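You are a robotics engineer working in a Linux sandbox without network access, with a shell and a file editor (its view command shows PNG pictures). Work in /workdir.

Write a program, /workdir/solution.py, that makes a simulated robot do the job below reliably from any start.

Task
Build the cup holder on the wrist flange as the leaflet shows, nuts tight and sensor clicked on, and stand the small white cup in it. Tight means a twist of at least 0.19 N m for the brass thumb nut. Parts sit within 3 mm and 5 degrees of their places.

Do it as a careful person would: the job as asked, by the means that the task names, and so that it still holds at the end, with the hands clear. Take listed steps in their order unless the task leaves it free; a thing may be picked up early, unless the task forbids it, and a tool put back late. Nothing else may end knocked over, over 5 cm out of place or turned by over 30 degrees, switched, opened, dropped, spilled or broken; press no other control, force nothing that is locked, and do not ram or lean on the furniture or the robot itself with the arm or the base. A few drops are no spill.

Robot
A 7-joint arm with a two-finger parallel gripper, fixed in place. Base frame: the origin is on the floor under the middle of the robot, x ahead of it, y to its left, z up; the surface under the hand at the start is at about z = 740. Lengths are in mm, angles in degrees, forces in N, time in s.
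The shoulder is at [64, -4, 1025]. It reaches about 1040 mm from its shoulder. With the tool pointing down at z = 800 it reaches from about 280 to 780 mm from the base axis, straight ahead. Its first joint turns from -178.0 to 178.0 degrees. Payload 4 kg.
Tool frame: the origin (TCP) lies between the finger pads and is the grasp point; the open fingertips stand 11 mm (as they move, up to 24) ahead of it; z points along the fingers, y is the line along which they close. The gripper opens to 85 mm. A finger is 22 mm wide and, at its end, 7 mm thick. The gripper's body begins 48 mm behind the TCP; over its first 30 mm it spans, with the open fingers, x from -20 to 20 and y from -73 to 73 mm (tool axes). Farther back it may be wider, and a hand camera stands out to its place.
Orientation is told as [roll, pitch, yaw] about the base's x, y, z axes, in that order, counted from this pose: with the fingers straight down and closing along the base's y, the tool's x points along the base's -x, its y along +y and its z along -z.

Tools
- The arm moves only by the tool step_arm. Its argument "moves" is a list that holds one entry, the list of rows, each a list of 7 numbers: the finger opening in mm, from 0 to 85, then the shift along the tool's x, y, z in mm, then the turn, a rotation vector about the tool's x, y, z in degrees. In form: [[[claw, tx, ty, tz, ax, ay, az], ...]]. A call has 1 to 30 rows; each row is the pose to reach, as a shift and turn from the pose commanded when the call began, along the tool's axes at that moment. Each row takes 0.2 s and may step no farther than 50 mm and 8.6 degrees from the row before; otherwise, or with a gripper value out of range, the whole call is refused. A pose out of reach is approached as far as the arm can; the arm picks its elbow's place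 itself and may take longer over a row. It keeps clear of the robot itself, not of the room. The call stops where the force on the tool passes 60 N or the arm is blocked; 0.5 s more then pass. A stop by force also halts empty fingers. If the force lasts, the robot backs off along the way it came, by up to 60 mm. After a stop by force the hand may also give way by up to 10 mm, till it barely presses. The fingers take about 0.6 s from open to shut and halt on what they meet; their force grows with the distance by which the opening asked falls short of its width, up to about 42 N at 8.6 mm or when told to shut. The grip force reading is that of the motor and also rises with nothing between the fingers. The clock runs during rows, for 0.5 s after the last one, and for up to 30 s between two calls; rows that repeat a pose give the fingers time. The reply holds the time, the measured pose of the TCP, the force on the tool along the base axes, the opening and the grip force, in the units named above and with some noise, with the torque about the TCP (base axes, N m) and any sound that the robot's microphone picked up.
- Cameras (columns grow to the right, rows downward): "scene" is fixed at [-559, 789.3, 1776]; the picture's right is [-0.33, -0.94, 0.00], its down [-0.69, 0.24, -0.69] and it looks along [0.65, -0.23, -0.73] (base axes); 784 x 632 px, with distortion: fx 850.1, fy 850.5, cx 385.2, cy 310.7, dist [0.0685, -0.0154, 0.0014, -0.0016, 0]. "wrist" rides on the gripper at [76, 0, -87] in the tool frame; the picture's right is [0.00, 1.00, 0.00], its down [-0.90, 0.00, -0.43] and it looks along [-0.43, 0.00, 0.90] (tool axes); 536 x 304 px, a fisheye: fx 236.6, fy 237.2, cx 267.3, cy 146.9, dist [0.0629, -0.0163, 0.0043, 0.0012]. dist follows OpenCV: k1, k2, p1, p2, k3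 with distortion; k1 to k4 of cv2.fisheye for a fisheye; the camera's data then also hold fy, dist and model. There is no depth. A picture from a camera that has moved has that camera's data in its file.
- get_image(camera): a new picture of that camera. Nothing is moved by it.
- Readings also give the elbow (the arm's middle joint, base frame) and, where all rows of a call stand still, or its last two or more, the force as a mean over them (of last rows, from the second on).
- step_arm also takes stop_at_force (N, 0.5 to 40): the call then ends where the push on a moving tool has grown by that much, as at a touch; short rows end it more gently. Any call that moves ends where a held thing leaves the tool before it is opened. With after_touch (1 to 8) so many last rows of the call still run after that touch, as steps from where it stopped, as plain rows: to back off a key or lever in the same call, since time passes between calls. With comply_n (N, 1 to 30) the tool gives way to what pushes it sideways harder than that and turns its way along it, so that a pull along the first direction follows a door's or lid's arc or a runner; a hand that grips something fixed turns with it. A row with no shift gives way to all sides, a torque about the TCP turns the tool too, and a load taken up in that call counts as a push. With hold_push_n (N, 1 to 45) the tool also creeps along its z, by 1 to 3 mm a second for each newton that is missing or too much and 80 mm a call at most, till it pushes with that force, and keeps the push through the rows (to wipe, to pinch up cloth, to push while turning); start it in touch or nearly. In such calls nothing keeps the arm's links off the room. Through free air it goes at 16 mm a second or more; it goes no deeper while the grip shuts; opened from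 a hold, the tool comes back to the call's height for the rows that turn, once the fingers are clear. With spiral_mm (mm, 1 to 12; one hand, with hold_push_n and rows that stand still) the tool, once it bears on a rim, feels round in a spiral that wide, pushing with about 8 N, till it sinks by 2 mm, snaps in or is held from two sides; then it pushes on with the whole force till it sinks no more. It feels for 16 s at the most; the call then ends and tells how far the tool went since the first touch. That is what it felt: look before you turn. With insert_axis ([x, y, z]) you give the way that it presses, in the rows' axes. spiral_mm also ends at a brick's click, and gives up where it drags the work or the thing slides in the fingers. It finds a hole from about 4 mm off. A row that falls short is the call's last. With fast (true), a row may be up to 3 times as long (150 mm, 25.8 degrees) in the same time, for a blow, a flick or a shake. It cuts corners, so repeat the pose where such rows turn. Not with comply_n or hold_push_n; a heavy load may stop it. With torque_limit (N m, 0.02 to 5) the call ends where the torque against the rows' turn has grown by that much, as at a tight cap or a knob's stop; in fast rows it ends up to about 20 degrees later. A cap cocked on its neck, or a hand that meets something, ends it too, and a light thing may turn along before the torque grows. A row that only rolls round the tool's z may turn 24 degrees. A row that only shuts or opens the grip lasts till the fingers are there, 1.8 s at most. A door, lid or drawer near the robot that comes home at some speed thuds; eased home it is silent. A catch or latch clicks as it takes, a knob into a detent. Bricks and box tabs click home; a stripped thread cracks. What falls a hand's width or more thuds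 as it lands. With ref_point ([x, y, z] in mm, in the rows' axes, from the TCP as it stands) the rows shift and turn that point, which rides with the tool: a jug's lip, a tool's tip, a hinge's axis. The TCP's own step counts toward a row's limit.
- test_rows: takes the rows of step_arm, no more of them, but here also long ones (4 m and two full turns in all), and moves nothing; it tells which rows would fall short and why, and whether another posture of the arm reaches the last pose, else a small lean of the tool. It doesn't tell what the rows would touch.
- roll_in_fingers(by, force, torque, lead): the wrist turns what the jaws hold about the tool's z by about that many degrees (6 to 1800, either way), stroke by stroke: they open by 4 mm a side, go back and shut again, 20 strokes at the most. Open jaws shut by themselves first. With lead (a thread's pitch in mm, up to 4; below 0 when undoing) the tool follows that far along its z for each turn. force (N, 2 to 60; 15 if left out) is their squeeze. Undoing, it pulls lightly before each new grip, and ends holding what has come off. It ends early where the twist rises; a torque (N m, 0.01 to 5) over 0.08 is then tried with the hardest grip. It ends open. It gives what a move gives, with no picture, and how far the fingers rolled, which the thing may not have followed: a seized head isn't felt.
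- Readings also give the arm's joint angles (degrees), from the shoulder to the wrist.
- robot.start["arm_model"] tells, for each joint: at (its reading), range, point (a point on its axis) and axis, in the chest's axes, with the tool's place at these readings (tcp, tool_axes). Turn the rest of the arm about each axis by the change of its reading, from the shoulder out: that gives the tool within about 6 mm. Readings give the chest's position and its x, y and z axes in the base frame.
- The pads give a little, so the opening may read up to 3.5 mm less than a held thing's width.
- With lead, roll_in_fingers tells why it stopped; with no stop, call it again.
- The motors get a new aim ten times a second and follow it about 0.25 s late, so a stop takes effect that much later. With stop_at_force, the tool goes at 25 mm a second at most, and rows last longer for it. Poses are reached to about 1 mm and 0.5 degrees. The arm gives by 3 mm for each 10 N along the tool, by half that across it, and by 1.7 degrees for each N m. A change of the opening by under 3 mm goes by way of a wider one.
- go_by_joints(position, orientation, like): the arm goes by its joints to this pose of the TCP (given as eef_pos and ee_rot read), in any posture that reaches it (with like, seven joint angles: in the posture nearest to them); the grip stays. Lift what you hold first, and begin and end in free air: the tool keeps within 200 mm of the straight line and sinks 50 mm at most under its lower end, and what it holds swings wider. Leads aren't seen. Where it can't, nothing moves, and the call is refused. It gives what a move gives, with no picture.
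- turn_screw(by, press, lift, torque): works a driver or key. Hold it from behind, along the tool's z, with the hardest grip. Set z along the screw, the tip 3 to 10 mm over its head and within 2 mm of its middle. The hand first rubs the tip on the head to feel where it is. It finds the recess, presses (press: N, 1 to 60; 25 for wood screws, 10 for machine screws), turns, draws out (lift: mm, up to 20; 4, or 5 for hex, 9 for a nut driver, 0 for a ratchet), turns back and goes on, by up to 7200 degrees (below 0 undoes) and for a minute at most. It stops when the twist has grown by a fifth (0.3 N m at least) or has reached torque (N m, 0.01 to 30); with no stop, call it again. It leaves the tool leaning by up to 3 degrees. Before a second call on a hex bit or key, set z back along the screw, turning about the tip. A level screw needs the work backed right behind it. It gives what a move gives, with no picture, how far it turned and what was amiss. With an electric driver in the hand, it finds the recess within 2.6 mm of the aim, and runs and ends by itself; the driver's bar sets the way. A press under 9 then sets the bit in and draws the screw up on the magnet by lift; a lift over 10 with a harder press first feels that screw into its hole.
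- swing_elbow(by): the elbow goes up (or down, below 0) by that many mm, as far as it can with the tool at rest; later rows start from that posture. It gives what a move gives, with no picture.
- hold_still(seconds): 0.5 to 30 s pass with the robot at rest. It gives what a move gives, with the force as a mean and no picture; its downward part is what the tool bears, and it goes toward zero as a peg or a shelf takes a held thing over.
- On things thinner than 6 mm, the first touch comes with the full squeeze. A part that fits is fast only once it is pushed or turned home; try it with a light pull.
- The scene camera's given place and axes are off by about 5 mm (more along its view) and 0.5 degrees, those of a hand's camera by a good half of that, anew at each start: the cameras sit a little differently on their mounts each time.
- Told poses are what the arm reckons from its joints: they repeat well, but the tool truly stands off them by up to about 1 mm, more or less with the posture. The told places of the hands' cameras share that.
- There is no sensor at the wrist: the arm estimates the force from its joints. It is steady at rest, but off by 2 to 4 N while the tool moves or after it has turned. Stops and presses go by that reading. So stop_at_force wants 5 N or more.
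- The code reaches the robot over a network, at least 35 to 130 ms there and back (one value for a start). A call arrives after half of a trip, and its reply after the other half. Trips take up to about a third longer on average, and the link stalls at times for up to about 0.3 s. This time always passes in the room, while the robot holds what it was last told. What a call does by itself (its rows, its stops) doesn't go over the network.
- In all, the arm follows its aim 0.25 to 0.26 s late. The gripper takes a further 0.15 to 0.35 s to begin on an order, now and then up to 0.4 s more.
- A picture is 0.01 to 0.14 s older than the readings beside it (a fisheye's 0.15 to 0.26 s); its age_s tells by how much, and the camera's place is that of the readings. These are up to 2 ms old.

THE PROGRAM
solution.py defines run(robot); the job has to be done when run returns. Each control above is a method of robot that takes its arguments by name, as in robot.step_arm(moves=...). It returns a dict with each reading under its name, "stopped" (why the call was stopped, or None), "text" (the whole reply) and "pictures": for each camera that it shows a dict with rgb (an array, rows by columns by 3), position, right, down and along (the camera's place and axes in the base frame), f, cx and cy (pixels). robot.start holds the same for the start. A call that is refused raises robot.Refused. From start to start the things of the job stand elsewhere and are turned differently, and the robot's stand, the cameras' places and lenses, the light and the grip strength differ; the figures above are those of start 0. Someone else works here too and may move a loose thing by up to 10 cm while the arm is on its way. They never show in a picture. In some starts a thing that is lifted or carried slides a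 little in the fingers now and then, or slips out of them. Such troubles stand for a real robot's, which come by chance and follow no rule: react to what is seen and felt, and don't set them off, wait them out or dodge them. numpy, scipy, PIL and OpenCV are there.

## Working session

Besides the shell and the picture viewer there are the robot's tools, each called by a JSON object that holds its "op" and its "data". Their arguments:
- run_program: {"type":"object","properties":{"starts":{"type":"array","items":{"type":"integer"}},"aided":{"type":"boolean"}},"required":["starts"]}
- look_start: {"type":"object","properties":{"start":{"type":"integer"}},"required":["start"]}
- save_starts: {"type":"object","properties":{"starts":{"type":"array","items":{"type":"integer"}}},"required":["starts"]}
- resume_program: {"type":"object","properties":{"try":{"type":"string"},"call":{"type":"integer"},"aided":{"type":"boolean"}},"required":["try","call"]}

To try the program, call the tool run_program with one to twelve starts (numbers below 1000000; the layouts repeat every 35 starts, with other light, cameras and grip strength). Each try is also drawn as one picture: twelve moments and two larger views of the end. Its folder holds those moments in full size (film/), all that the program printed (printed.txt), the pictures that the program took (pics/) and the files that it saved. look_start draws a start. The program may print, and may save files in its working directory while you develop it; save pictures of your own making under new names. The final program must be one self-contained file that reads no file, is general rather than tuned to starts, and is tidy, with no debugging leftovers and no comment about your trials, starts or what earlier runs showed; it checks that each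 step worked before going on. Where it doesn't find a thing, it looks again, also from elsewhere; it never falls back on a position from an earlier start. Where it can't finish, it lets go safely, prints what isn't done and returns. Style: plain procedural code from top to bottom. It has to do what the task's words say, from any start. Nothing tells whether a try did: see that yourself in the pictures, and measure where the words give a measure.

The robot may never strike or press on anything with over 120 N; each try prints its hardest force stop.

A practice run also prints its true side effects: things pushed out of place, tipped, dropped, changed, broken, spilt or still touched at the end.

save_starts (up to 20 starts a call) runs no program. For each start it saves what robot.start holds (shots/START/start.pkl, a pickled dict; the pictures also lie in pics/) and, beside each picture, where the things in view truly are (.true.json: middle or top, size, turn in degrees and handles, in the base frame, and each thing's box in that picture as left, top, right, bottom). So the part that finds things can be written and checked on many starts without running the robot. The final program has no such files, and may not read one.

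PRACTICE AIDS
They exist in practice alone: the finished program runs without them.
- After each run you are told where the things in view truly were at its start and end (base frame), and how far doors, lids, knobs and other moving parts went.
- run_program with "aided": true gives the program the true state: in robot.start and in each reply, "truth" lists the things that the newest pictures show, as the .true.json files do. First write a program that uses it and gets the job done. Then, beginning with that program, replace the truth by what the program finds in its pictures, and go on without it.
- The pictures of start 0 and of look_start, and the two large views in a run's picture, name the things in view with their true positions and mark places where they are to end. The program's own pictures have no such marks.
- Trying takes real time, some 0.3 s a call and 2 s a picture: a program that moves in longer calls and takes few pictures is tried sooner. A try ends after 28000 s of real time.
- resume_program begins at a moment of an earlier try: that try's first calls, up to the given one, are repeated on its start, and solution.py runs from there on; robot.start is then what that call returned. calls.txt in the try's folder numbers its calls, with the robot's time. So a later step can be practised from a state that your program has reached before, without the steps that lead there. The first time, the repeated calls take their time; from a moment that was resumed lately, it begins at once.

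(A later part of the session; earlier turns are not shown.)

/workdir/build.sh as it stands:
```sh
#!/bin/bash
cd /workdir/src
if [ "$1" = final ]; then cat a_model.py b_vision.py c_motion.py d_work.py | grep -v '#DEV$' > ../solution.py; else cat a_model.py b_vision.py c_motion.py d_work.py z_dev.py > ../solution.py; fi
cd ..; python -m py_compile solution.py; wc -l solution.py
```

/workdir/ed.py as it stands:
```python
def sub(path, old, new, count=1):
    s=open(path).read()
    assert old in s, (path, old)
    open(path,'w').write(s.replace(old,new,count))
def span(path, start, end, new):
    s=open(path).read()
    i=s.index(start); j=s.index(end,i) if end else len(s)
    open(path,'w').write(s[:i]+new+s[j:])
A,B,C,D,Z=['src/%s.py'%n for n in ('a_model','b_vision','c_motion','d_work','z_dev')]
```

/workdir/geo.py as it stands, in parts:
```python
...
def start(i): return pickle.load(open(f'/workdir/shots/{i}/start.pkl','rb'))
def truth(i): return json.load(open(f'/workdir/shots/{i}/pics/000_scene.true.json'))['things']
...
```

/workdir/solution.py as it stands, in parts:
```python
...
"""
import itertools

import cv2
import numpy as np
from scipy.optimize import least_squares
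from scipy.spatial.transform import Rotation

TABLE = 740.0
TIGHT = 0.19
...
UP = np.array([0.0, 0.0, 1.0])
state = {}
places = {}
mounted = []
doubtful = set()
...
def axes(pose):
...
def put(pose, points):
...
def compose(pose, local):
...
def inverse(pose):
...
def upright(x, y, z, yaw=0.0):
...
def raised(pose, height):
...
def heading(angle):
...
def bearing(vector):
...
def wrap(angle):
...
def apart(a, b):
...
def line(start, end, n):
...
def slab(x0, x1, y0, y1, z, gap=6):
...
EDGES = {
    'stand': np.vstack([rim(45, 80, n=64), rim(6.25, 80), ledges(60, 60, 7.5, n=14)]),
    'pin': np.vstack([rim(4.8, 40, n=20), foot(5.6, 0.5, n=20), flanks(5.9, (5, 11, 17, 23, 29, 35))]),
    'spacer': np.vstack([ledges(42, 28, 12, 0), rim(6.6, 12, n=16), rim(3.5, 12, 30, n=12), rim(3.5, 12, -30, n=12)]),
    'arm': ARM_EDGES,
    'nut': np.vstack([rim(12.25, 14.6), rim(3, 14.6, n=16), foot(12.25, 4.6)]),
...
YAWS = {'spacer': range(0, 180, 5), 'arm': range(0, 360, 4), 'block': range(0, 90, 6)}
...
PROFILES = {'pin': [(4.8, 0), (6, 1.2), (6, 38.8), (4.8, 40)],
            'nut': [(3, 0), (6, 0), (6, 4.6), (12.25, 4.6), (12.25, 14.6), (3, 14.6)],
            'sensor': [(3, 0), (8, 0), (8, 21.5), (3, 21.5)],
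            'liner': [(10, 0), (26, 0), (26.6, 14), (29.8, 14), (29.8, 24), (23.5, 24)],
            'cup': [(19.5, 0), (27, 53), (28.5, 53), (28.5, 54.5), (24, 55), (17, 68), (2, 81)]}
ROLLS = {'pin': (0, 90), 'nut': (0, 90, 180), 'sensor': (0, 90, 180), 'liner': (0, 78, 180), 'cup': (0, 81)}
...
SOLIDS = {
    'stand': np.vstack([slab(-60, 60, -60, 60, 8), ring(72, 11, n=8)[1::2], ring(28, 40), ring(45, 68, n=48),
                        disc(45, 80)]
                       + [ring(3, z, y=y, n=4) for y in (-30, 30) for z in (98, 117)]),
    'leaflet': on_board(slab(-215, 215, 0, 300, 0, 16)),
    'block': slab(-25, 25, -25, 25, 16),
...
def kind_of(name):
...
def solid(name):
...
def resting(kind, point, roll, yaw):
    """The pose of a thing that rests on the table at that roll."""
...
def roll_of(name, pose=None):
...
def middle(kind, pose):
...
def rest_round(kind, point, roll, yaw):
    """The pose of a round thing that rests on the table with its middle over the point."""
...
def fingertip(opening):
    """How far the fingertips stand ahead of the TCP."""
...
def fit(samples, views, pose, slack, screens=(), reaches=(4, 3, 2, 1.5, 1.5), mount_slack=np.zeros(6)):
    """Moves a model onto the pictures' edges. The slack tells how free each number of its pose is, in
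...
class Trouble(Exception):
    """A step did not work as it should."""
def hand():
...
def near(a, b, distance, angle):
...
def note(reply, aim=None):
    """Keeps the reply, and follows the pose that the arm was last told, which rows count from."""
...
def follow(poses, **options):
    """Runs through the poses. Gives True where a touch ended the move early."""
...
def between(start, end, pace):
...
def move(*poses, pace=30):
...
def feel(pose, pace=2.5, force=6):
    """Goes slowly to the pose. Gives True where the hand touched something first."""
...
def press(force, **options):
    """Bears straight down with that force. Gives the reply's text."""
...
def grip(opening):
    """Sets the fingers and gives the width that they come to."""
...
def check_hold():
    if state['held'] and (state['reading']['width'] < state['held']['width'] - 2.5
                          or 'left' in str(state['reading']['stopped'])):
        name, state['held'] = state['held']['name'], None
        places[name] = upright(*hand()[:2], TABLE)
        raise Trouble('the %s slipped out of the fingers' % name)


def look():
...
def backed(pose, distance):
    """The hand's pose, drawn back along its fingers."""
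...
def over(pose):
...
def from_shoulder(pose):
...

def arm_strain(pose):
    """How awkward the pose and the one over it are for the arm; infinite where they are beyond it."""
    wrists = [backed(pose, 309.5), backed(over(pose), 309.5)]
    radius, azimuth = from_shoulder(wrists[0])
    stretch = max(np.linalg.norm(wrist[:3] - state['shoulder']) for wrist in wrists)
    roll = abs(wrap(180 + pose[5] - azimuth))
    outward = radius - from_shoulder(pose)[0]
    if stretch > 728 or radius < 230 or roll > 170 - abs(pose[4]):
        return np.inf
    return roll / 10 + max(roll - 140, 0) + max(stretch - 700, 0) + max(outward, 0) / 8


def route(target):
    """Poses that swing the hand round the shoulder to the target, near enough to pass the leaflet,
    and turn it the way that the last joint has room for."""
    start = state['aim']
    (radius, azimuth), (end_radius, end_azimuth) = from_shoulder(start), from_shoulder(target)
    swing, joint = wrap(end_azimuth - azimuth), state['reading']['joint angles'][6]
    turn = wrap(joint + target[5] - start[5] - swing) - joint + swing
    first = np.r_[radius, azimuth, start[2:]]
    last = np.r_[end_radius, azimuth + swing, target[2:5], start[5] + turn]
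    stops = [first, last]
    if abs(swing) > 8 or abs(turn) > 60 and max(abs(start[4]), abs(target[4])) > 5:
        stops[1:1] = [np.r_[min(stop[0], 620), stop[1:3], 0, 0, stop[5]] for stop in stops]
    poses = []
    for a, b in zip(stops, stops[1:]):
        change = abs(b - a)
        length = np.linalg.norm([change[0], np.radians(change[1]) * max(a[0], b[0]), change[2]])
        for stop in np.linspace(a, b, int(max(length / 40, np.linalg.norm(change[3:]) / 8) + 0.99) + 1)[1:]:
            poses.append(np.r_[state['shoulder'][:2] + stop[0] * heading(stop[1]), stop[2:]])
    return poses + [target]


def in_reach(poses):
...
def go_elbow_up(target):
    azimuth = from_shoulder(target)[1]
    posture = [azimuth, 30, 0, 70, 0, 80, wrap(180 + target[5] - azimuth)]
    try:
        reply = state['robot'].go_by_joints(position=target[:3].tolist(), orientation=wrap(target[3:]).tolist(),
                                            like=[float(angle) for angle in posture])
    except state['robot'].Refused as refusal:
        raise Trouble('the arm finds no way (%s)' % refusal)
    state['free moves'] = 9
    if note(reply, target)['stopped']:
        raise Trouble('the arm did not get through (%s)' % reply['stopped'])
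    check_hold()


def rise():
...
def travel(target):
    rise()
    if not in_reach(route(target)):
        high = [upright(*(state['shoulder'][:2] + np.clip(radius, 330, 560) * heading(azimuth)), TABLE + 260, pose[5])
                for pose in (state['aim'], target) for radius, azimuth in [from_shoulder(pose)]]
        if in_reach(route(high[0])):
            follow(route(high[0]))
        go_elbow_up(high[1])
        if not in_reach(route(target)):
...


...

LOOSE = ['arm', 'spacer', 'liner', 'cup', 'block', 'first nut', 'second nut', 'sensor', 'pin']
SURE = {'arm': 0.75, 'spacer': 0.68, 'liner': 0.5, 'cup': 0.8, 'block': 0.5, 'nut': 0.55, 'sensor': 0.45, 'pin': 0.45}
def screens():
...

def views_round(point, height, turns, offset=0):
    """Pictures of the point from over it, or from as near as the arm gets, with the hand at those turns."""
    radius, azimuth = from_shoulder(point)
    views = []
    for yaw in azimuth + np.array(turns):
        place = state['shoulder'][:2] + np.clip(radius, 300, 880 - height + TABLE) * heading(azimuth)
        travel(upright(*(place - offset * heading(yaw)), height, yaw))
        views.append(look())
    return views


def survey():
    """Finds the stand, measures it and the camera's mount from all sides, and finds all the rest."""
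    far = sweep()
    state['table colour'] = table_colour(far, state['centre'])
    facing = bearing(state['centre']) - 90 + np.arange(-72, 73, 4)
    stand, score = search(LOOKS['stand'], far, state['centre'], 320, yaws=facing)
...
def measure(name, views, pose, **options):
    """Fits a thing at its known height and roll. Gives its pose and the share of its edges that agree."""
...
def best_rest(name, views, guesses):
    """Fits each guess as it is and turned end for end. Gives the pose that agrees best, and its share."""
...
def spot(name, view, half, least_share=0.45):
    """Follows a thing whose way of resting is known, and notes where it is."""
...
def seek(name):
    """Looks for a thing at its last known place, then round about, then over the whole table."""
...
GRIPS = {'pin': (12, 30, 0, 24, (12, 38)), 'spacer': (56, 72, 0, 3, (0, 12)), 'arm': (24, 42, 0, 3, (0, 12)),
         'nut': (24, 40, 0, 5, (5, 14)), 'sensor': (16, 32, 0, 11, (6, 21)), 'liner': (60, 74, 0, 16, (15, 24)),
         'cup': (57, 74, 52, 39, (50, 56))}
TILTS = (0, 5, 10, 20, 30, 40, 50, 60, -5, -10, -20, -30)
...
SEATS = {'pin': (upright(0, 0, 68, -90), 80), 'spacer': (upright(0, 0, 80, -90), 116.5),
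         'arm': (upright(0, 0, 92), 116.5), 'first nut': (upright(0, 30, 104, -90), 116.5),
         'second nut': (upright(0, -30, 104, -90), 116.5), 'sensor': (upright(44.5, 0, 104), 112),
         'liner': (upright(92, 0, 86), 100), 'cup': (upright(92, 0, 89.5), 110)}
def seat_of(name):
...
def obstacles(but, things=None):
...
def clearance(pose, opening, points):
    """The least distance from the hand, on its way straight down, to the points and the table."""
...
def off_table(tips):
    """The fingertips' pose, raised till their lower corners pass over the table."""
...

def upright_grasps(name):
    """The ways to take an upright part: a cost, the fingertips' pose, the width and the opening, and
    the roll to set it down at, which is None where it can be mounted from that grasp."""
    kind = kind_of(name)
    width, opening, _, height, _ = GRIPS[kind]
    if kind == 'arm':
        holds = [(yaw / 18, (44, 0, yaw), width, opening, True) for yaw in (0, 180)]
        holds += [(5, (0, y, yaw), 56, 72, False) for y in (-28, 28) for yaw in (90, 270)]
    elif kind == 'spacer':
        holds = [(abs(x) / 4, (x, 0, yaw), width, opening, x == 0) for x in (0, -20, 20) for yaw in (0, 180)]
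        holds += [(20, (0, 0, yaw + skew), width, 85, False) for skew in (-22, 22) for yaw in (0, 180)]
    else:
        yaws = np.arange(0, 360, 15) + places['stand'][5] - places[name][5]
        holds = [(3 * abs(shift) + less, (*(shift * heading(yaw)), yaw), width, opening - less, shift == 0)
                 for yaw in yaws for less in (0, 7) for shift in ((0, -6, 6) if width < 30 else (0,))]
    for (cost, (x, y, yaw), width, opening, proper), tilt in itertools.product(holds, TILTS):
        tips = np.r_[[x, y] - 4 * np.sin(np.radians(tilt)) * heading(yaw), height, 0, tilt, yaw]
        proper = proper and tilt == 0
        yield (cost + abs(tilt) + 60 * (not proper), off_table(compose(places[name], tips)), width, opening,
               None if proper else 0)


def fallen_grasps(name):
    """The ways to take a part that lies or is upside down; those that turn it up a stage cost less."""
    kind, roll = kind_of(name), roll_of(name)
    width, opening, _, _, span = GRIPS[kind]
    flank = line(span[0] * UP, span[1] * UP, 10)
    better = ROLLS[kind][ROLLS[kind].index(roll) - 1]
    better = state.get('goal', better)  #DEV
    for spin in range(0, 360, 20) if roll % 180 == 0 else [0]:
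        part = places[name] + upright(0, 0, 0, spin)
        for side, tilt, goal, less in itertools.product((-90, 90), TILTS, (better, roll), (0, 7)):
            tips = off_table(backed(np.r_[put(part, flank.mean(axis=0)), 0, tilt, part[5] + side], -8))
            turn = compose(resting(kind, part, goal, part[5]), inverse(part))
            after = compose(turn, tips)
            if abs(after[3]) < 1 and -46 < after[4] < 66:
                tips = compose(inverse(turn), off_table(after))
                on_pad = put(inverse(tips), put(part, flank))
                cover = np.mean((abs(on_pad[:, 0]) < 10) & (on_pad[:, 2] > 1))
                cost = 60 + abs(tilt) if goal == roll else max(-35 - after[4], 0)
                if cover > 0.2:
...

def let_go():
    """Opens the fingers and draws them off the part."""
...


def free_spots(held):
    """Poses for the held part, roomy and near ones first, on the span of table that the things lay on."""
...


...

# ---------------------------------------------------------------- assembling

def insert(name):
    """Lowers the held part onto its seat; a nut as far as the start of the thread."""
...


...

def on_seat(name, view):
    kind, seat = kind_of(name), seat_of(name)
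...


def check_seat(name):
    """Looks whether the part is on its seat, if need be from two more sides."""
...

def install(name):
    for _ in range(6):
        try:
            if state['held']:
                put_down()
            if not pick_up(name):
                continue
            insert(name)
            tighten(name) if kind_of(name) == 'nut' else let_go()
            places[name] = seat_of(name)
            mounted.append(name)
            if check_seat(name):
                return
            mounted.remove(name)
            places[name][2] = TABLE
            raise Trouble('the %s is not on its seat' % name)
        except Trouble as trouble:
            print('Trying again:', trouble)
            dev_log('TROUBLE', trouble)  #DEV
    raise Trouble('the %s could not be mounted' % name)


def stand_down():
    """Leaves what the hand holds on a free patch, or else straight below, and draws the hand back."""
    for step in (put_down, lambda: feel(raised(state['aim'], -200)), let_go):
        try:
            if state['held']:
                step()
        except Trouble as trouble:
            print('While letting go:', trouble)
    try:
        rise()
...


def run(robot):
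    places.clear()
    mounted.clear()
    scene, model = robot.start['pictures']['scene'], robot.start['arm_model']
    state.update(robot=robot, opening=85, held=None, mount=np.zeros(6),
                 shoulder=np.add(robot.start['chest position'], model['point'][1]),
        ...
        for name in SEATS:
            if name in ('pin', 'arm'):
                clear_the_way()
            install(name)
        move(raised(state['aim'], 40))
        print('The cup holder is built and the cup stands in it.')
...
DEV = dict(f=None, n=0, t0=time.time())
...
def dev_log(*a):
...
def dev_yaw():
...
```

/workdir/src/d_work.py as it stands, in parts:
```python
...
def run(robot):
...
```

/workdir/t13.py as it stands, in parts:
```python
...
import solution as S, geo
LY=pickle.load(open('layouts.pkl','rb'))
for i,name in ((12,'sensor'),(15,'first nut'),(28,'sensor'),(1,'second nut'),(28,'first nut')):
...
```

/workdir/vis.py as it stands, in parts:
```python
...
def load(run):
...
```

```bash
cd /workdir && grep -h -E "^# (twists|rolled)" runs/017*/out.txt | cut -c1-170; grep -h -B3 -A16 -m1 "rolled the twist" runs/017_start3/out.txt | cut -c1-330; python - <<'E'
import geo
m=geo.start(0)['arm_model']; print(m)
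E
```

```text
# rolled None [(179.0, 855.0)]
# rolled None [(0.0, 852.0)]
# rolled the twist at the wrist rose to the torque asked for [(-29.0, 851.0)]
# twists [0.41, 0.29, 0.19, 0.19, 0.15, 0.17] [(-33.0, 851.0)]
# rolled None [(-82.0, 855.0)]
# rolled None [(100.0, 852.0)]
# rolled the twist at the wrist rose to the torque asked for [(80.0, 851.0)]
# twists [0.04, 0.16, -0.01, -0.14, 0.0, 0.06, -0.24, -0.02, 0.02, -0.11, -0.22, 0.15] [(75.0, 851.0)]
# rolled the twist at the wrist rose to the torque asked for [(75.0, 851.0)]
# twists [0.14, 0.12, 0.39, 0.14, 0.2, 0.27] [(74.0, 851.0)]
# rolled None [(-90.0, 855.0)]
# rolled None [(90.0, 852.0)]
# rolled the twist at the wrist rose to the torque asked for [(68.0, 851.0)]
# twists [0.2, 0.09, 0.29, 0.37, 0.34, 0.45] [(67.0, 851.0)]
# rolled None [(-159.0, 855.0)]
# rolled None [(21.0, 852.0)]
# rolled it turns too hard, or the strokes slip, at about 0.26 N m [(15.0, 851.0)]
# twists [0.14, 0.25, 0.43, 0.36, 0.16, 0.28] [(14.0, 851.0)]
# rolled None [(110.0, 855.0)]
# rolled None [(110.0, 853.0)]
# rolled the twist at the wrist rose to the torque asked for [(-118.0, 851.0)]
# twists [0.11, 0.38, 0.3, -0.08, 0.22, 0.05] [(-122.0, 851.0)]
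# rolled None [(130.0, 855.0)]
# rolled None [(-50.0, 852.0)]
# rolled the twist at the wrist rose to the torque asked for [(-95.0, 851.0)]
# twists [0.23, -0.08, 0.3, 0.07, -0.23, 0.02, -0.01, -0.18, 0.19, -0.03, -0.23, -0.06] [(-101.0, 851.0)]
# rolled the twist at the wrist rose to the torque asked for [(-104.0, 851.0)]
# twists [0.29, -0.02, 0.06, 0.09, 0.05, -0.15, -0.02, -0.09, -0.14, -0.23, -0.07, -0.09] [(-105.0, 851.0)]
# rolled the twist at the wrist rose to the torque asked for [(-106.0, 851.0)]
# twists [0.39, 0.12, 0.19, 0.29, -0.24, 0.02] [(-106.0, 851.0)]
# rolled None [(142.0, 855.0)]
# rolled None [(-40.0, 852.0)]
# rolled the twist at the wrist rose to the torque asked for [(-81.0, 851.0)]
# twists [0.16, 0.2, 0.24, 0.17, -0.1, 0.37] [(-88.0, 851.0)]
# rolled None [(-81.0, 855.0)]
# rolled None [(99.0, 852.0)]
# rolled the twist at the wrist rose to the torque asked for [(55.0, 851.0)]
# twists [0.57, 0.16, 0.23, 0.5, 0.32, 0.22] [(50.0, 851.0)]
# rolled None [(-80.0, 855.0)]
# rolled None [(100.0, 852.0)]
# rolled the twist at the wrist rose to the torque asked for [(99.0, 851.0)]
# twists [0.19, 0.01, 0.21, 0.19, -0.18, 0.34] [(98.0, 851.0)]
# rolled None [(28.0, 855.0)]
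# rolled None [(-150.0, 852.0)]
# rolled the twist at the wrist rose to the torque asked for [(-148.0, 851.0)]
# twists [0.12, 0.0, 0.05, 0.21, 0.05, 0.12, 0.29, 0.09, 0.02, 0.13, -0.02, 0.03] [(-150.0, 851.0)]
# rolled None [(-154.0, 851.0)]
# rolled None [(-156.0, 851.0)]
# rolled the twist at the wrist rose to the torque asked for [(-157.0, 851.0)]
# twists [0.03, -0.01, -0.03, 0.08, -0.03, -0.22, -0.13, -0.12, -0.08, 0.23, 0.2, -0.11] [(-158.0, 851.0)]
# rolled the twist at the wrist rose to the torque asked for [(-159.0, 851.0)]
# twists [0.13, 0.28, 0.3, 0.2, 0.1, 0.09] [(-159.0, 851.0)]
# rolled None [(65.0, 855.0)]
# rolled None [(65.0, 853.0)]
# rolled the twist at the wrist rose to the torque asked for [(-123.0, 851.0)]
# twists [0.14, 0.39, 0.41, 0.22, 0.09, 0.27] [(-139.0, 851.0)]
# rolled None [(64.0, 855.0)]
# rolled None [(-115.0, 852.0)]
# rolled the twist at the wrist rose to the torque asked for [(-138.0, 851.0)]
# twists [0.26, 0.05, 0.4, 0.24, 0.17, 0.4] [(-140.0, 851.0)]
#     run>install>tighten 392.0 [261.7, 558.6, 875.3] [-0.2, 0.3, 64.7] F [-1.6, 0.6, -2.2] Tz -0.2 w 37.1 0.0 j [30, -170] ['fingers rolled: 900.0', 'strokes: 6']  
# rolled None [(-40.0, 852.0)]
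#     run>install>tighten 441.3 [262.2, 558.9, 874.8] [0.6, 0.2, -156.2] F [-2.0, 0.9, -0.8] Tz -0.11 w 37.1 0.0 j [-4, -49] ['fingers rolled: 373.0', 'strokes: 5', 'stopped: the twist at the wrist rose to the torque asked for'] the twist at the wrist rose to the torque asked for 
# rolled the twist at the wrist rose to the torque asked for [(-81.0, 851.0)]
#     rise>move>follow 442.8 [261.9, 559.6, 917.1] [0.7, 0.2, -156.2] F [-1.1, 0.4, -2.9] Tz -0.11 w 40.5 0.0 j [-4, -49]   
#     holds_twist>travel>follow 446.5 [262.4, 558.5, 917.0] [-0.2, 0.0, -49.3] F [-3.0, -0.6, -3.3] Tz -0.13 w 40.5 0.0 j [-29, 47]   
#     holds_twist>move>follow 447.3 [262.5, 558.5, 889.0] [-0.2, -0.1, -49.4] F [-2.1, -2.0, -2.0] Tz -0.02 w 40.5 0.0 j [-28, 46]   
#     holds_twist>feel>follow 449.3 [261.9, 558.3, 873.2] [0.1, 0.3, -49.4] F [1.4, 0.2, 2.0] Tz 0.07 w 40.5 0.0 j [-28, 46]   
#     tighten>holds_twist>grip 450.7 [261.9, 558.3, 873.4] [0.1, 0.3, -49.4] F [1.3, 0.1, 2.0] Tz 0.15 w 24.8 42.8 j [-28, 46]   
#     tighten>holds_twist>follow 451.7 [261.8, 558.2, 873.3] [0.3, 0.0, -59.4] F [-0.1, 1.6, 1.8] Tz 0.16 w 24.8 42.5 j [-26, 37]   
#     tighten>holds_twist>follow 452.7 [261.9, 558.0, 873.3] [0.1, -0.1, -68.7] F [1.1, 0.4, 2.0] Tz 0.2 w 24.5 42.5 j [-23, 29]   
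#     tighten>holds_twist>follow 453.7 [261.7, 558.4, 873.3] [0.2, 0.3, -78.6] F [1.0, 0.6, 0.9] Tz 0.24 w 24.8 42.5 j [-21, 20]   
#     tighten>holds_twist>follow 454.7 [261.8, 558.4, 873.2] [0.0, 0.3, -89.0] F [0.2, 1.6, 2.8] Tz 0.17 w 24.8 43.6 j [-19, 11]   
#     tighten>holds_twist>follow 455.7 [261.6, 558.3, 873.2] [0.3, 0.3, -99.2] F [0.4, 1.0, 1.2] Tz -0.1 w 24.5 42.4 j [-16, 2]   
#     tighten>holds_twist>follow 456.6 [261.7, 558.3, 873.1] [0.2, 0.3, -108.8] F [1.2, 1.4, 1.6] Tz 0.37 w 24.5 42.7 j [-14, -6]   
# twists [0.16, 0.2, 0.24, 0.17, -0.1, 0.37] [(-88.0, 851.0)]
#     tighten>holds_twist>grip 458.2 [261.7, 558.3, 873.2] [0.1, 0.3, -109.4] F [-0.2, 1.4, 0.9] Tz -0.01 w 34.3 0.1 j [-14, -7]   
#     rise>move>follow 459.2 [261.4, 557.9, 916.7] [0.1, 0.3, -109.4] F [1.3, 2.3, 1.0] Tz -0.07 w 34.3 0.0 j [-14, -6]   
#     install>check_seat>look 460.4 [261.6, 557.9, 916.6] [0.1, 0.3, -109.4] F [1.2, 1.9, 1.6] Tz -0.05 w 34.3 0.1 j [-14, -6]   
# picture 44 wall 508
{'at': [41.98, 14.45, -3.28, 84.09, 0.82, 81.48, 134.71], 'range': [[-175.0, 175.0], [-126.0, 126.0], [-175.0, 175.0], [2.0, 145.0], [-175.0, 175.0], [-117.0, 117.0], [-175.0, 175.0]], 'point': [[60.0, 0.0, -128.4], [63.6, -4.0, 0.0], [106.9, 26.4, 203.7], [141.4, 66.0, 407.5], [281.9, 217.0, 376.7], [355.5, 291.5, 361.1], [355.4, 291.7, 193.6]], 'axis': [[0.0, 0.0, 1.0], [-0.6689, 0.7434, 0.0], [-0.1855, -0.1669, -0.9684], [-0.709, 0.7051, 0.0143], [-0.6959, -0.7027, 0.1482], [-0.7105, 0.7037, 0.0002], [0.0001, -0.0002, 1.0]], 'slides': [False, False, False, False, False, False, False], 'tcp': [355.4, 291.7, 51.6], 'tool_axes': [[-1.0, 0.0003, 0.0001], [0.0003, 1.0, 0.0002], [-0.0001, 0.0002, -1.0]]}
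```

```bash
cd /workdir && cat > e3.py <<'E'
from ed import *
sub(C,"""        places[name] = upright(*hand()[:2], TABLE)
""","""        places[name] = upright(*hand()[:2], TABLE)
        doubtful.add(name)
""")
span(C,'def arm_strain','def route','''def posture(pose):
    """With the elbow up: the wrist's radius, its distance from the shoulder, and the last two joints' angles."""
    wrist = backed(pose, 309.5)
    (radius, azimuth), height = from_shoulder(wrist), wrist[2] - state['shoulder'][2]
    stretch = np.hypot(radius, height)
    bend = np.degrees(np.arccos(np.clip((stretch ** 2 + 314 ** 2 - 421 ** 2) / (2 * 314 * stretch), -1, 1)))
    level, upward = heading(bearing([radius, height]) - bend)
    forearm = np.r_[level * heading(azimuth), upward] @ axes(pose)
    return radius, stretch, np.degrees(np.arccos(-forearm[2])), wrap(180 - bearing(forearm))


def flat_roll(pose):
    """The last joint's angle with the hand hanging straight down at the pose's place and yaw."""
    return wrap(180 + pose[5] - from_shoulder(pose)[1])


def arm_strain(pose):
    """How awkward the pose and the one over it are for the arm; infinite where they are beyond it."""
    radii, stretches, bends, rolls = np.transpose([posture(pose), posture(over(pose))])
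    rolls = np.r_[rolls, flat_roll(pose)]
    stretch, roll = stretches.max(), abs(rolls).max()
    if stretch > 728 or radii.min() < 230 or bends.max() > 114 or roll > 168 or np.ptp(rolls) > 90:
        return np.inf
    return roll / 10 + sum(max(excess, 0) for excess in (roll - 140, stretch - 700, bends.max() - 104, 30 - bends.min()))


''')
sub(C,"""    turn = wrap(joint + target[5] - start[5] - swing) - joint + swing
""","""    turn = swing + flat_roll(target) - joint - wrap(flat_roll(start) - joint)
""")
sub(C,"""    azimuth = from_shoulder(target)[1]
    posture = [azimuth, 30, 0, 70, 0, 80, wrap(180 + target[5] - azimuth)]
""","""    joints = [from_shoulder(target)[1], 30, 0, 70, 0, 80, flat_roll(target)]
""")
sub(C,"for angle in posture])","for angle in joints])")
sub(C,"""    rise()
    if not in_reach(route(target)):
        high""","""    rise()
    if abs(state['reading']['joint angles'][2]) > 40:
        note(state['robot'].swing_elbow(by=300), state['aim'])
        check_hold()
    if not in_reach(route(target)):
        high""")
span(D,'def views_round','def survey','''def views_round(point, height, turns, offset=0):
    """Pictures from over the point, or from as near as the hand gets, with the hand at those turns."""
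    (radius, azimuth), points, views = from_shoulder(point), obstacles(None), []
    for yaw in azimuth + np.array(turns):
        for reach in np.arange(max(radius, 310), 280, -15):
            pose = upright(*(state['shoulder'][:2] + reach * heading(azimuth) - offset * heading(yaw)), height, yaw)
            if arm_strain(pose) < 45 and clearance(pose, 85, points) > 12:
                travel(pose)
                views.append(look())
                break
    if not views:
        raise Trouble('the hand finds no place to look from')
    return views


''')
span(D,'def upright_grasps','def let_go','''def upright_grasps(name):
    """The ways to take an upright part. Each has a cost, the fingertips' pose, the width and the opening,
    the spin that brings a round part's axes into line with the hand, and the roll to set the part down
    at, which is None where it can be mounted from that grasp."""
    kind = kind_of(name)
    width, opening, _, height, _ = GRIPS[kind]
    if kind == 'arm':
        holds = [(yaw / 18, (44, 0, yaw), width, opening, True) for yaw in (0, 180)]
        holds += [(5, (0, y, yaw), 56, 72, False) for y in (-28, 28) for yaw in (90, 270)]
    elif kind == 'spacer':
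        holds = [(abs(x) / 4, (x, 0, yaw), width, opening, x == 0) for x in (0, -20, 20) for yaw in (0, 180)]
        holds += [(20, (0, 0, yaw + skew), width, 85, False) for skew in (-22, 22) for yaw in (0, 180)]
    else:
        yaws = np.arange(0, 360, 15) + places['stand'][5] - places[name][5]
        holds = [(3 * abs(shift) + less, (*(shift * heading(yaw)), yaw), width, opening - less, shift == 0)
                 for yaw in yaws for less in (0, 7) for shift in ((0, -6, 6) if width < 30 else (0,))]
    for (cost, (x, y, yaw), width, opening, central), tilt in itertools.product(holds, TILTS):
        tips = np.r_[[x, y] - 4 * np.sin(np.radians(tilt)) * heading(yaw), height, 0, tilt, yaw]
        goal = None if central and tilt == 0 else 0
        yield cost + abs(tilt) + 60 * (goal == 0), off_table(compose(places[name], tips)), width, opening, yaw, goal


def fallen_grasps(name):
    """The ways to take a part that lies or is upside down; those that turn it up a stage cost less."""
    kind, roll = kind_of(name), roll_of(name)
    width, opening, _, _, span = GRIPS[kind]
    flank, centre = line(span[0] * UP, span[1] * UP, 10), middle(kind, places[name])
    better = ROLLS[kind][ROLLS[kind].index(roll) - 1]
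    for spin in range(0, 360, 20) if roll == 180 else (0, 180) if kind == 'pin' else [0]:
        part = rest_round(kind, centre, roll, places[name][5] + spin)
        for side, tilt, goal, less in itertools.product((-90, 90), TILTS, (better, roll), (0, 7)):
            tips = off_table(backed(np.r_[put(part, flank.mean(axis=0)), 0, tilt, part[5] + side], -8))
            turn = compose(resting(kind, part, goal, part[5]), inverse(part))
            after = compose(turn, tips)
            if abs(after[3]) < 1 and -46 < after[4] < 66:
                tips = compose(inverse(turn), off_table(after))
                on_pad = put(inverse(tips), put(part, flank))
                cover = np.mean((abs(on_pad[:, 0]) < 10) & (on_pad[:, 2] > 1))
                cost = 80 + abs(tilt) if goal == roll else max(-35 - after[4], 0)
                if cover > 0.2:
                    yield cost + less + 30 * (1 - cover), tips, width, opening - less, spin, goal
    if roll == 90:
        length = PROFILES[kind][-1][1]
        for side, tilt in itertools.product((0, 180), TILTS):
            tips = np.r_[centre[:2], TABLE, 0, tilt, places[name][5] + side]
            yield 110 + abs(tilt), off_table(tips), length, length + 14, 0, roll


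def plan_grasp(name, things=None, barred=()):
    """The handiest grasp that is in reach and keeps the hand clear of everything else, or None."""
    others, best, least = obstacles(name, things), None, np.inf
    ways = fallen_grasps(name) if roll_of(name) else upright_grasps(name)
    for cost, tips, width, opening, spin, goal in sorted(ways, key=lambda way: way[0]):
        if cost >= least:
            break
        pose = backed(tips, fingertip(width))
        cost += arm_strain(pose) + abs(wrap(pose[5] - state['aim'][5])) / 25
        if cost >= least or any(near(pose, bad, 15, 4) for bad in barred):
            continue
        room = min(clearance(pose, gap, others) for gap in (opening, width))
        cost += 2 * max(9 - room, 0) ** 2
        if room > 1 and cost < least and (opening == 85 or clearance(pose, opening, solid(name)) > 1.5):
            best, least = dict(pose=pose, width=width, opening=opening, spin=spin, goal=goal, cost=cost), cost
    return best


def draw_out(name):
    """Hooks the shut fingers behind a part that cannot be gripped, and draws it to where it can."""
    was, points, others = places[name], solid(name), obstacles(name)
    centre = points.mean(axis=0)
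    for turn, tilt, gap in itertools.product((0, -45, 45, -90, 90, -135, 135), TILTS[:8], (14, 22, 30)):
        yaw = from_shoulder(centre)[1] + 180 + turn
        behind = centre[:2] + (((points - centre)[:, :2] @ heading(yaw)).min() - gap) * heading(yaw)
        start = backed(off_table(np.r_[behind, TABLE + 3, 0, tilt, yaw]), fingertip(0))
        step = upright(*(20 * heading(yaw)), 0)
        if (arm_strain(start) < np.inf and clearance(start, 0, points) > 2
                and all(clearance(start + k * step, 0, others) > 4 for k in range(5))
                and all(room_round(name, was + k * step) > 5 for k in range(1, 5)) and on_table(name, was + 4 * step)):
            break
    else:
        raise Trouble('the hand cannot get at the %s' % name)
    dev_log('draw out', name, start)  #DEV
    rise()
    state['opening'] = 0
    travel(over(start))
    move(raised(start, points[:, 2].max() - TABLE + 10))
    doubtful.add(name)
    if not feel(start):
        feel(start + 4 * step, pace=5, force=15)
        places[name] = was + upright(*(hand() - start)[:2] - gap * heading(yaw), 0)
        move(state['aim'] - step / 4)


def close_in(name, grasp, high):
    """Comes down on the part, looks once more and shuts the fingers on it. Gives True where it is held."""
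    kind, planned = kind_of(name), places[name]
    state['opening'] = grasp['opening']
    tips = backed(grasp['pose'], -fingertip(grasp['width']))
    move(over(grasp['pose']), raised(grasp['pose'], solid(name)[:, 2].max() - tips[2] + 16))
    low = look()
    seen, share = measure(name, [low], planned, screens=screens())
    dev_log('low', seen, share)  #DEV
    if share < 0.3 or apart(seen, planned) > 3:
        return False
    places[name] = seen = best_rest(name, [high, low], [seen])[0]
    if not near(seen, planned, 4, 20):
        return False
    pose = compose(seen, compose(inverse(planned), grasp['pose']))
    feel(pose, pace=4)
    if not near(hand(), pose, 2.5, 3):
        return False
    held = abs(grip(GRIPS[kind][2]) - grasp['width'] + 1) < 3.5
    if held and kind in YAWS and grasp['goal'] is None:
        again, share = measure(name, [look()], seen, screens=screens())
        dev_log('gripped', again - seen, share)  #DEV
        held = share > 0.4 and near(again, seen, 4, 5)
    if not held:
        grip(grasp['opening'])
    return held


def pick_up(name):
    """Takes the part from the table. Gives True where it can be mounted from this grasp."""
    kind, barred = kind_of(name), []
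    for _ in range(10):
        if name in doubtful:
            seek(name)
        grasp = plan_grasp(name, barred=barred)
        if not grasp:
            draw_out(name)
            continue
        dev_log('grasp', name, grasp)  #DEV
        rise()
        state['opening'] = grasp['opening']
        try:
            travel(over(grasp['pose']))
            high = look()
            for other in SEATS:
                if other != name and other not in mounted and apart(places[other], places[name]) < 200:
                    spot(other, high, 110, least_share=0.65)
            if not spot(name, high, 120):
                doubtful.add(name)
                continue
            better = plan_grasp(name, barred=barred)
            if not better or not near(over(better['pose']), hand(), 20, 20):
                continue
            grasp = better
            if not in_reach([over(grasp['pose']), grasp['pose']]):
                raise Trouble('the grasp is out of reach')
            if close_in(name, grasp, high):
                break
            doubtful.add(name)
        except Trouble as trouble:
            print('Trying another grasp:', trouble)
            dev_log('BARRED', trouble)  #DEV
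            barred.append(grasp['pose'])
    else:
        raise Trouble('the %s could not be taken' % name)
    roll, part = roll_of(name), places.pop(name)
    if kind in ROLLS:
        part = rest_round(kind, middle(kind, part), roll, part[5] + grasp['spin'])
    inside = compose(inverse(hand()), part)
    if grasp['goal'] is None:
        inside[[1, 5]] = 0, 180 * round(inside[5] / 180)
    state['held'] = dict(grasp, name=name, pose=inside, width=state['reading']['width'])
    dev_log('held', state['held'])  #DEV
    move(raised(state['aim'], 6), over(raised(state['aim'], 6)), pace=20)
    return grasp['goal'] is None


''')
span(D,'def free_spots','# ---------------------------------------------------------------- assembling','''def room_round(name, pose):
    """The gap, seen from above, between the part at that pose and all else, the arm's seat included."""
    points = np.vstack([obstacles(name), put(seat_of('arm'), SOLIDS['arm'])])
    return cKDTree(points[:, :2]).query(put(pose, SOLIDS[kind_of(name)])[:, :2])[0].min()


def on_table(name, pose):
    """Whether the part at that pose is about within the span of table that the things were found on."""
    local = put(inverse(places['stand']), put(pose, SOLIDS[kind_of(name)]))[:, :2]
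    return np.all((local > state['table'][0] - 10) & (local < state['table'][1] + 10))


def free_spots(held):
    """Poses for the held part on the table, roomy and near ones first."""
    name, stand, (low, high) = held['name'], places['stand'], state['table']
    rest, rated = resting(kind_of(name), (0, 0), held['goal'] or 0, 0), []
    holder = compose(rest, inverse(held['pose']))
    for point in put(stand, slab(low[0], high[0], low[1], 120, 0, 25)):
        radius, azimuth = from_shoulder(point)
        if not (300 < radius < 660 and azimuth < 95 and apart(point, stand) > 130):
            continue
        for turn in (0, -45, 45, -90, 90):
            pose = rest + upright(*point[:2], 0, azimuth + 180 + turn - holder[5])
            strain = arm_strain(compose(pose, inverse(held['pose'])))
            room = room_round(name, pose) if strain < np.inf and on_table(name, pose) else 0
            if room > 15:
                rated.append((apart(pose, hand()) - 12 * min(room, 60) + 8 * max(radius - 600, 0) + 3 * strain, pose))
    return [pose for _, pose in sorted(rated, key=lambda entry: entry[0])]


def gets_on(name, pose):
    """Whether the part, once it rests at that pose, can be taken so as to be mounted or turned up."""
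    places[name] = pose
    grasp, roll = plan_grasp(name), roll_of(name)
    del places[name]
    return grasp and grasp['goal'] != roll


def put_down():
    """Sets the held part down on a free patch of the table, where the next grasp is easy."""
    held, points = state['held'], obstacles(None)
    spots = [(part, compose(part, inverse(held['pose']))) for part in free_spots(held)]
    spots = list(itertools.islice((spot for spot in spots if clearance(spot[1], held['opening'], points) > 8), 60))
    for part, pose in itertools.chain((spot for spot in spots if gets_on(held['name'], spot[0])), spots):
        dev_log('put down', part, pose)  #DEV
        if not any(near(pose, bad, 40, 20) for bad in held.setdefault('barred', [])):
            break
    else:
        raise Trouble('there is no free patch for the %s' % held['name'])
    held['barred'].append(pose)
    travel(over(pose))
    move(raised(pose, 20))
    feel(raised(pose, -4), pace=2)
    move(raised(state['aim'], 0.7))
    let_go()
    places[held['name']] = resting(kind_of(held['name']), places[held['name']], part[3], part[5])
    if abs(pose[4]) > 25 or part[3]:
        doubtful.add(held['name'])


def clear_the_way():
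    """Moves those parts away from the stand that would be hard to take once their turn has come."""
    waiting = [name for name in SEATS if name not in mounted]
    for name in waiting[:0:-1] * 2:
        if min(apart(places[name], places['stand']), apart(places[name], seat_of('cup'))) < 150:
            later = dict(places, **{other: seat_of(other) for other in waiting[:waiting.index(name)]})
            then, now = plan_grasp(name, later), plan_grasp(name)
            if now and (not then or then['cost'] > now['cost'] + 25):
                pick_up(name)
                put_down()


''')
span(D,'def insert(name)','def on_seat','''def gauge():
    """Looks how far the held part has slid down in the fingers. Gives the picture and the part's pose."""
    held, view = state['held'], look()
    kind, expected = kind_of(held['name']), compose(hand(), held['pose'])
    slack = (0.3 if kind in ('pin', 'nut', 'sensor') else 2, 0.3, 4, 0, 0, 0)
    part, _, share = fit(EDGES[kind], [view], expected, slack, reaches=(8, 6, 4, 3, 2, 1.5, 1.5))
    dev_log('in hand', compose(inverse(expected), part), round(share, 2))  #DEV
    slid = expected[2] - part[2]
    if share < 0.3 or apart(part, expected) > 3 or not -3 < slid < GRIPS[kind][4][1] - GRIPS[kind][3] - 3:
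        raise Trouble('the %s has shifted in the fingers' % held['name'])
    return view, part


def liner_miss(view, liner):
    """How far the ring is from under the held liner, both taken from one picture."""
    places['liner'] = liner
    hidden = ['liner', 'first nut', 'second nut', 'sensor']
    arm, _, share = fit(EDGES['arm'], [view], seat_of('arm'), (1, 1, 1, 0, 0, 1), hidden)
    del places['liner']
    miss = put(arm, [SEATS['liner'][0][0], 0, 0]) - liner[:3]
    dev_log('liner miss', miss, round(share, 2))  #DEV
    return upright(*np.clip(miss[:2], -2.5, 2.5) * (share > 0.4), 0)


def insert(name):
    """Lowers the held part onto its seat; a nut as far as the start of the thread."""
    kind, held = kind_of(name), state['held']
    seat, entry = raised(seat_of(name), 6 * (kind == 'nut')), TABLE + SEATS[name][1]
    if kind == 'spacer':
        held['pose'][5] = 0
    target = compose(seat, inverse(held['pose']))
    hover = raised(target, entry - seat[2] + 12)
    travel(over(hover))
    move(hover)
    view, part = gauge()
    if kind == 'liner':
        target += liner_miss(view, part)
        move(raised(target, entry - seat[2] + 10))

    def is_home(part):
        """The part's height tells, by where the hand has stopped and else by a new look."""
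        if kind == 'sensor':
            return 'snap' in heard
        height = hand()[2] - view['hand'][2] + part[2] - seat[2]
        dev_log('short', round(height, 1))  #DEV
        return height < (12 if kind == 'cup' else 2.5) or gauge()[1][2] < seat[2] + 2.5

    feel(raised(target, -3))
    heard = state['reading']['text']
    if is_home(part):
        return
    if kind not in ('liner', 'cup'):
        heard = press(25 if kind == 'sensor' else 12, spiral_mm=3)
        if is_home(part):
            return
    raise Trouble('the %s does not go onto its seat' % name)


def roll_on(by):
    """Rolls the nut on in the fingers. Gives True where it stopped against the twist that is asked."""
    reply = note(state['robot'].roll_in_fingers(by=by, lead=1, torque=1.6 * TIGHT))
    dev_log('rolled', reply['stopped'], dev_yaw())  #DEV
    why = reply['stopped'] or ''
    return 'torque asked' in why or any(float(twist) >= TIGHT for twist in re.findall(r'([\\d.]+) N m', why))


def tighten(name):
    """Runs the nut down its stud, gives it a turn with the hardest grip, and tries its twist again."""
    pose = backed(raised(seat_of(name), 5), fingertip(24))
    pose[5] = from_shoulder(pose)[1] + 240
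    for by in (1800,) * 5 + (720,) * 4:
        if near(hand() * [1, 1, 1, 0, 0, 0], pose * [1, 1, 1, 0, 0, 0], 12, 1) and not roll_on(by):
            continue
        state['opening'] = 40
        travel(over(pose))
        move(raised(pose, 16))
        feel(pose)
        grip(0)
        follow(between(state['aim'], state['aim'] + upright(0, 0, 0, -60), 9))
        grip(34)
        if roll_on(360):
            return
    raise Trouble('the %s does not come tight' % name)


''')
span(D,'def install(name)','def stand_down','''def install(name):
    """Mounts one part. After a trouble it goes on from wherever the part is then."""
    for _ in range(16):
        try:
            if state['held']:
                put_down()
            if name not in mounted:
                if name in ('pin', 'arm'):
                    clear_the_way()
                if not pick_up(name):
                    continue
                insert(name)
                opening, state['held'], places[name] = state['held']['opening'], None, seat_of(name)
                mounted.append(name)
                if kind_of(name) != 'nut':
                    grip(opening)
            if kind_of(name) == 'nut':
                tighten(name)
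            rise()
            if check_seat(name):
                return
            mounted.remove(name)
            doubtful.add(name)
            raise Trouble('the %s is not on its seat' % name)
        except Trouble as trouble:
            print('Trying again:', trouble)
            dev_log('TROUBLE', trouble)  #DEV
    raise Trouble('the %s could not be mounted' % name)


''')
sub(D,"""            if name in ('pin', 'arm'):
                clear_the_way()
            install(name)
""","""            install(name)
""")
sub(D,"    mounted.clear()\n","    mounted.clear()\n    doubtful.clear()\n")
sub(A,"import itertools\n","import itertools\nimport re\n")
sub(A,"from scipy.spatial.transform","from scipy.spatial import cKDTree\nfrom scipy.spatial.transform")
E
python e3.py && ./build.sh && cat > t12.py <<'E'
import sys,time,pickle,os
from solution import *
import solution as S, geo
S.dev_log=lambda *a:None
LY=pickle.load(open('layouts.pkl','rb'))
def setup(i):
    st,lf=LY[i]
    if i==28: st=upright(380,534,740,-45)
    places.clear(); mounted.clear(); doubtful.clear(); places['stand']=st; places['leaflet']=lf
    for t in geo.truth(i):
        k=t['name'].split()[-1]; p=upright(*t['centre'][:2],740,t['yaw'])
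        if k in('leaflet','carton'): continue
        if k=='plate': k='spacer'; p[5]+=90
        if k=='arm': p=compose(p,upright(-49.5,0,0))
        if k=='nut': k='second nut' if 'first nut' in places else 'first nut'
        places[k]=p
    state.update(shoulder=np.array([64,-4,1025.]),held=None,aim=upright(*st[:2],940,-130))
    spread = put(inverse(st), obstacles(None))[:, :2]; state['table'] = spread.min(axis=0), spread.max(axis=0)
out=[]
def goto(*p,**k):
    state['aim']=p[-1]; state['reading']=dict(eef_pos=p[-1][:3],ee_rot=p[-1][3:])
S.travel=S.move=goto; S.feel=lambda p,**k:goto(raised(p,3.3)); S.grip=lambda o:None
def pick(name):
    g=plan_grasp(name); kind=kind_of(name)
    if not g: out.append('**%s NONE d%d**'%(name,from_shoulder(places[name])[0])); return None
    room=clearance(g['pose'],g['opening'],obstacles(name))
    roll, part = roll_of(name), places.pop(name)
    if kind in ROLLS: part = rest_round(kind, middle(kind, part), roll, part[5] + g['spin'])
    state['held']=dict(g,name=name,pose=compose(inverse(g['pose']),part)); goto(g['pose'])
    if g['goal'] is not None or room<6: out.append('%s r%d>%s t%d g%.0f j%d/%d'%(kind[:3],roll,g['goal'],g['pose'][4],room,*posture(g['pose'])[2:]))
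    return g['goal'] is None
def down():
    if not state['held']: return
    name=state['held']['name']
    try: put_down(); p=state['aim']; out.append('>%d t%d j%d/%d'%(room_round(name,places[name]),p[4],*posture(p)[2:]))
    except Trouble: out.append('**NOSPOT**'); places[name]=upright(300,200,740); state['held']=None
S.pick_up=pick; S.put_down=down
if __name__=='__main__':
  for i in range(35):
    if i in (6,10,34): continue
    setup(i); out.clear(); t0=time.time()
    for name in SEATS:
        if name in('pin','arm'): out.append('['); clear_the_way(); out.append(']')
        for _ in range(3):
            r=pick(name)
            if r or r is None: break
            down()
        state['held']=None; places[name]=seat_of(name); mounted.append(name)
    print(i,' '.join(out).replace('[ ]',''),'%.0fs'%(time.time()-t0),flush=True)
E
timeout 550 python t12.py
```

```text
1336 solution.py
0 [ >30 t0 j59/0 ] pin r0>0 t29 g78 j40/-3 >53 t29 j44/-83  6s
1   arm r0>0 t5 g102 j59/28 >72 t4 j62/51 nut r0>0 t0 g8 j48/65 >70 t0 j71/0 26s
2 [ >62 t0 j61/0 ]  11s
3  spa r0>0 t20 g85 j60/-71 >68 t19 j57/-119  arm r0>0 t10 g97 j67/-85 >63 t10 j63/-54 4s
4 [ >58 t0 j70/0 ]  arm r0>0 t29 g74 j55/-81 >40 t29 j93/-108 5s
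5   arm r0>0 t29 g74 j38/44 >84 t29 j44/77 3s
7 [ >58 t0 j53/0 ]  arm r0>0 t10 g97 j60/-39 >127 t10 j51/0 14s
8   arm r0>0 t10 g97 j56/-1 >69 t10 j50/0 3s
9   2s
11   arm r0>0 t29 g74 j37/38 >54 t29 j43/-78 3s
12 [ sen r0>None t0 g3 j52/-43 >66 t0 j56/0 ]  29s
13 [ >62 t0 j58/0 ] pin r0>0 t10 g51 j55/0 >51 t10 j54/0  12s
14   arm r0>0 t0 g18 j63/-28 >30 t0 j71/-46 6s
15  spa r0>0 t40 g54 j55/-92 >61 t40 j75/-130  arm r0>0 t20 g85 j39/-15 >45 t20 j44/-73 nut r0>0 t5 g4 j67/-30 >67 t4 j52/0 25s
16  pin r0>0 t20 g43 j43/-1 >61 t19 j48/67  4s
17 [ >73 t0 j54/0 ]  22s
18 [ >61 t0 j52/0 ]  6s
19 [ >59 t0 j58/0 ]  arm r0>0 t0 g106 j63/-40 >130 t0 j67/0 10s
20  pin r0>0 t9 g31 j57/-3 >64 t9 j49/-56  arm r0>0 t39 g54 j38/76 >49 t40 j88/-118 3s
21 [ >67 t0 j65/0 ] spa r0>0 t10 g73 j62/66 >47 t9 j59/-53  arm r0>0 t29 g70 j51/67 >30 t29 j41/94 5s
22 [ >60 t0 j69/0 ]  arm r0>0 t29 g74 j49/-50 >99 t29 j43/-79 sen r0>0 t10 g18 j52/5 >76 t10 j52/0 9s
23 [ >60 t0 j62/0 ]  arm r0>0 t20 g67 j50/-46 >58 t20 j49/-70 12s
24  pin r0>0 t29 g66 j27/-8 >62 t29 j44/-83 spa r0>0 t29 g70 j43/-64 >26 t29 j44/83  arm r0>0 t0 g9 j63/67 >27 t0 j73/-92 4s
25  spa r0>0 t10 g97 j61/-57 >78 t9 j51/0  3s
26 [ >73 t0 j71/0 ]  arm r0>0 t19 g89 j41/-13 >81 t20 j52/-60 13s
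27 [ >59 t0 j53/0 ]  **arm NONE d827** nut r0>0 t10 g19 j54/-10 >55 t9 j53/0 15s
28 [ >62 t0 j59/0 sen r0>0 t-4 g6 j65/149 >60 t-5 j64/0 ]  arm r0>0 t20 g83 j49/29 >40 t19 j84/-105 nut r0>0 t5 g6 j36/-17 >57 t5 j61/0 83s
29   1s
30 [ >61 t0 j71/0 ] pin r0>0 t30 g91 j30/-7 >68 t30 j43/-84  cup r0>0 t10 g132 j58/-3 >189 t10 j54/0 14s
31 [ lin r0>0 t20 g49 j42/9 >76 t19 j49/-66 >56 t0 j63/0 ] spa r0>0 t5 g9 j65/-23 >58 t4 j56/-49  cup r0>0 t20 g118 j46/4 >104 t19 j49/-66 9s
32 [ >59 t0 j61/0 ]  arm r0>0 t10 g97 j57/-30 >36 t9 j60/-55 cup r0>0 t9 g63 j55/-10 >80 t9 j53/0 18s
33   arm r0>0 t10 g101 j58/0 >62 t10 j63/-49 3s
```

```bash
cd /workdir && cat > t30.py <<'E'
from t12 import *
setup(27); print(places['arm'],from_shoulder(places['arm']))
for cost,tips,w,o,spin,goal in sorted(upright_grasps('arm'),key=lambda w:w[0]):
    p=backed(tips,fingertip(w)); a=np.array([posture(p),posture(over(p))])
    if a[:,1].max()<735: print(round(cost),p.round(),w,a.round().ravel(),round(flat_roll(p)),arm_strain(p),clearance(p,o,obstacles('arm')),clearance(p,o,solid('arm')))
import cProfile,pstats
setup(28)
cProfile.run('clear_the_way()','/tmp/prof'); pstats.Stats('/tmp/prof').sort_stats('cumtime').print_stats(12)
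E
python t30.py 2>&1 | cut -c1-170; grep -h "^# grasp arm" runs/017_start27/out.txt
```

```text
[ 88.08 823.14 740.     0.    -0.    65.  ] (np.float64(827.4882156288663), np.float64(88.33242354020115))
110 [ 101.  851.  768.    0.   40. -115.] 24 [677. 677.  31. -56. 677. 689.  44. -43.] -23 5.643285889882042 57.18069294986617 1.3433855218945325
120 [ 100.  849.  766.    0.   50. -115.] 24 [641. 644.  24. -98. 641. 648.  30. -69.] -23 16.192682525254295 38.554790435395375 0.048837806987396704
130 [  99.  847.  764.    0.   60. -115.] 24 [ 613.  622.   30. -135.  613.  615.   28. -108.] -23 inf 18.818189111161473 0.0
Wed Dec 23 09:27:04 2026    /tmp/prof

         5390743 function calls (5380997 primitive calls) in 45.687 seconds

   Ordered by: cumulative time
   List reduced from 141 to 12 due to restriction <12>

   ncalls  tottime  percall  cumtime  percall filename:lineno(function)
        1    0.000    0.000   45.687   45.687 {built-in method builtins.exec}
        1    0.000    0.000   45.687   45.687 <string>:1(<module>)
        1    0.000    0.000   45.687   45.687 /workdir/solution.py:1114(clear_the_way)
       18    0.076    0.004   43.684    2.427 /workdir/solution.py:924(plan_grasp)
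15559/5813    0.022    0.000   39.750    0.007 {built-in method builtins.min}
    14619    1.142    0.000   39.732    0.003 /workdir/solution.py:935(<genexpr>)
     9940   26.308    0.003   38.703    0.004 /workdir/solution.py:857(clearance)
   114566   10.300    0.000   10.300    0.000 {method 'reduce' of 'numpy.ufunc' objects}
    11984    0.112    0.000    2.524    0.000 /workdir/solution.py:595(arm_strain)
        2    0.000    0.000    2.436    1.218 /workdir/t12.py:23(pick)
        2    0.000    0.000    2.143    1.072 /workdir/t12.py:32(down)
```

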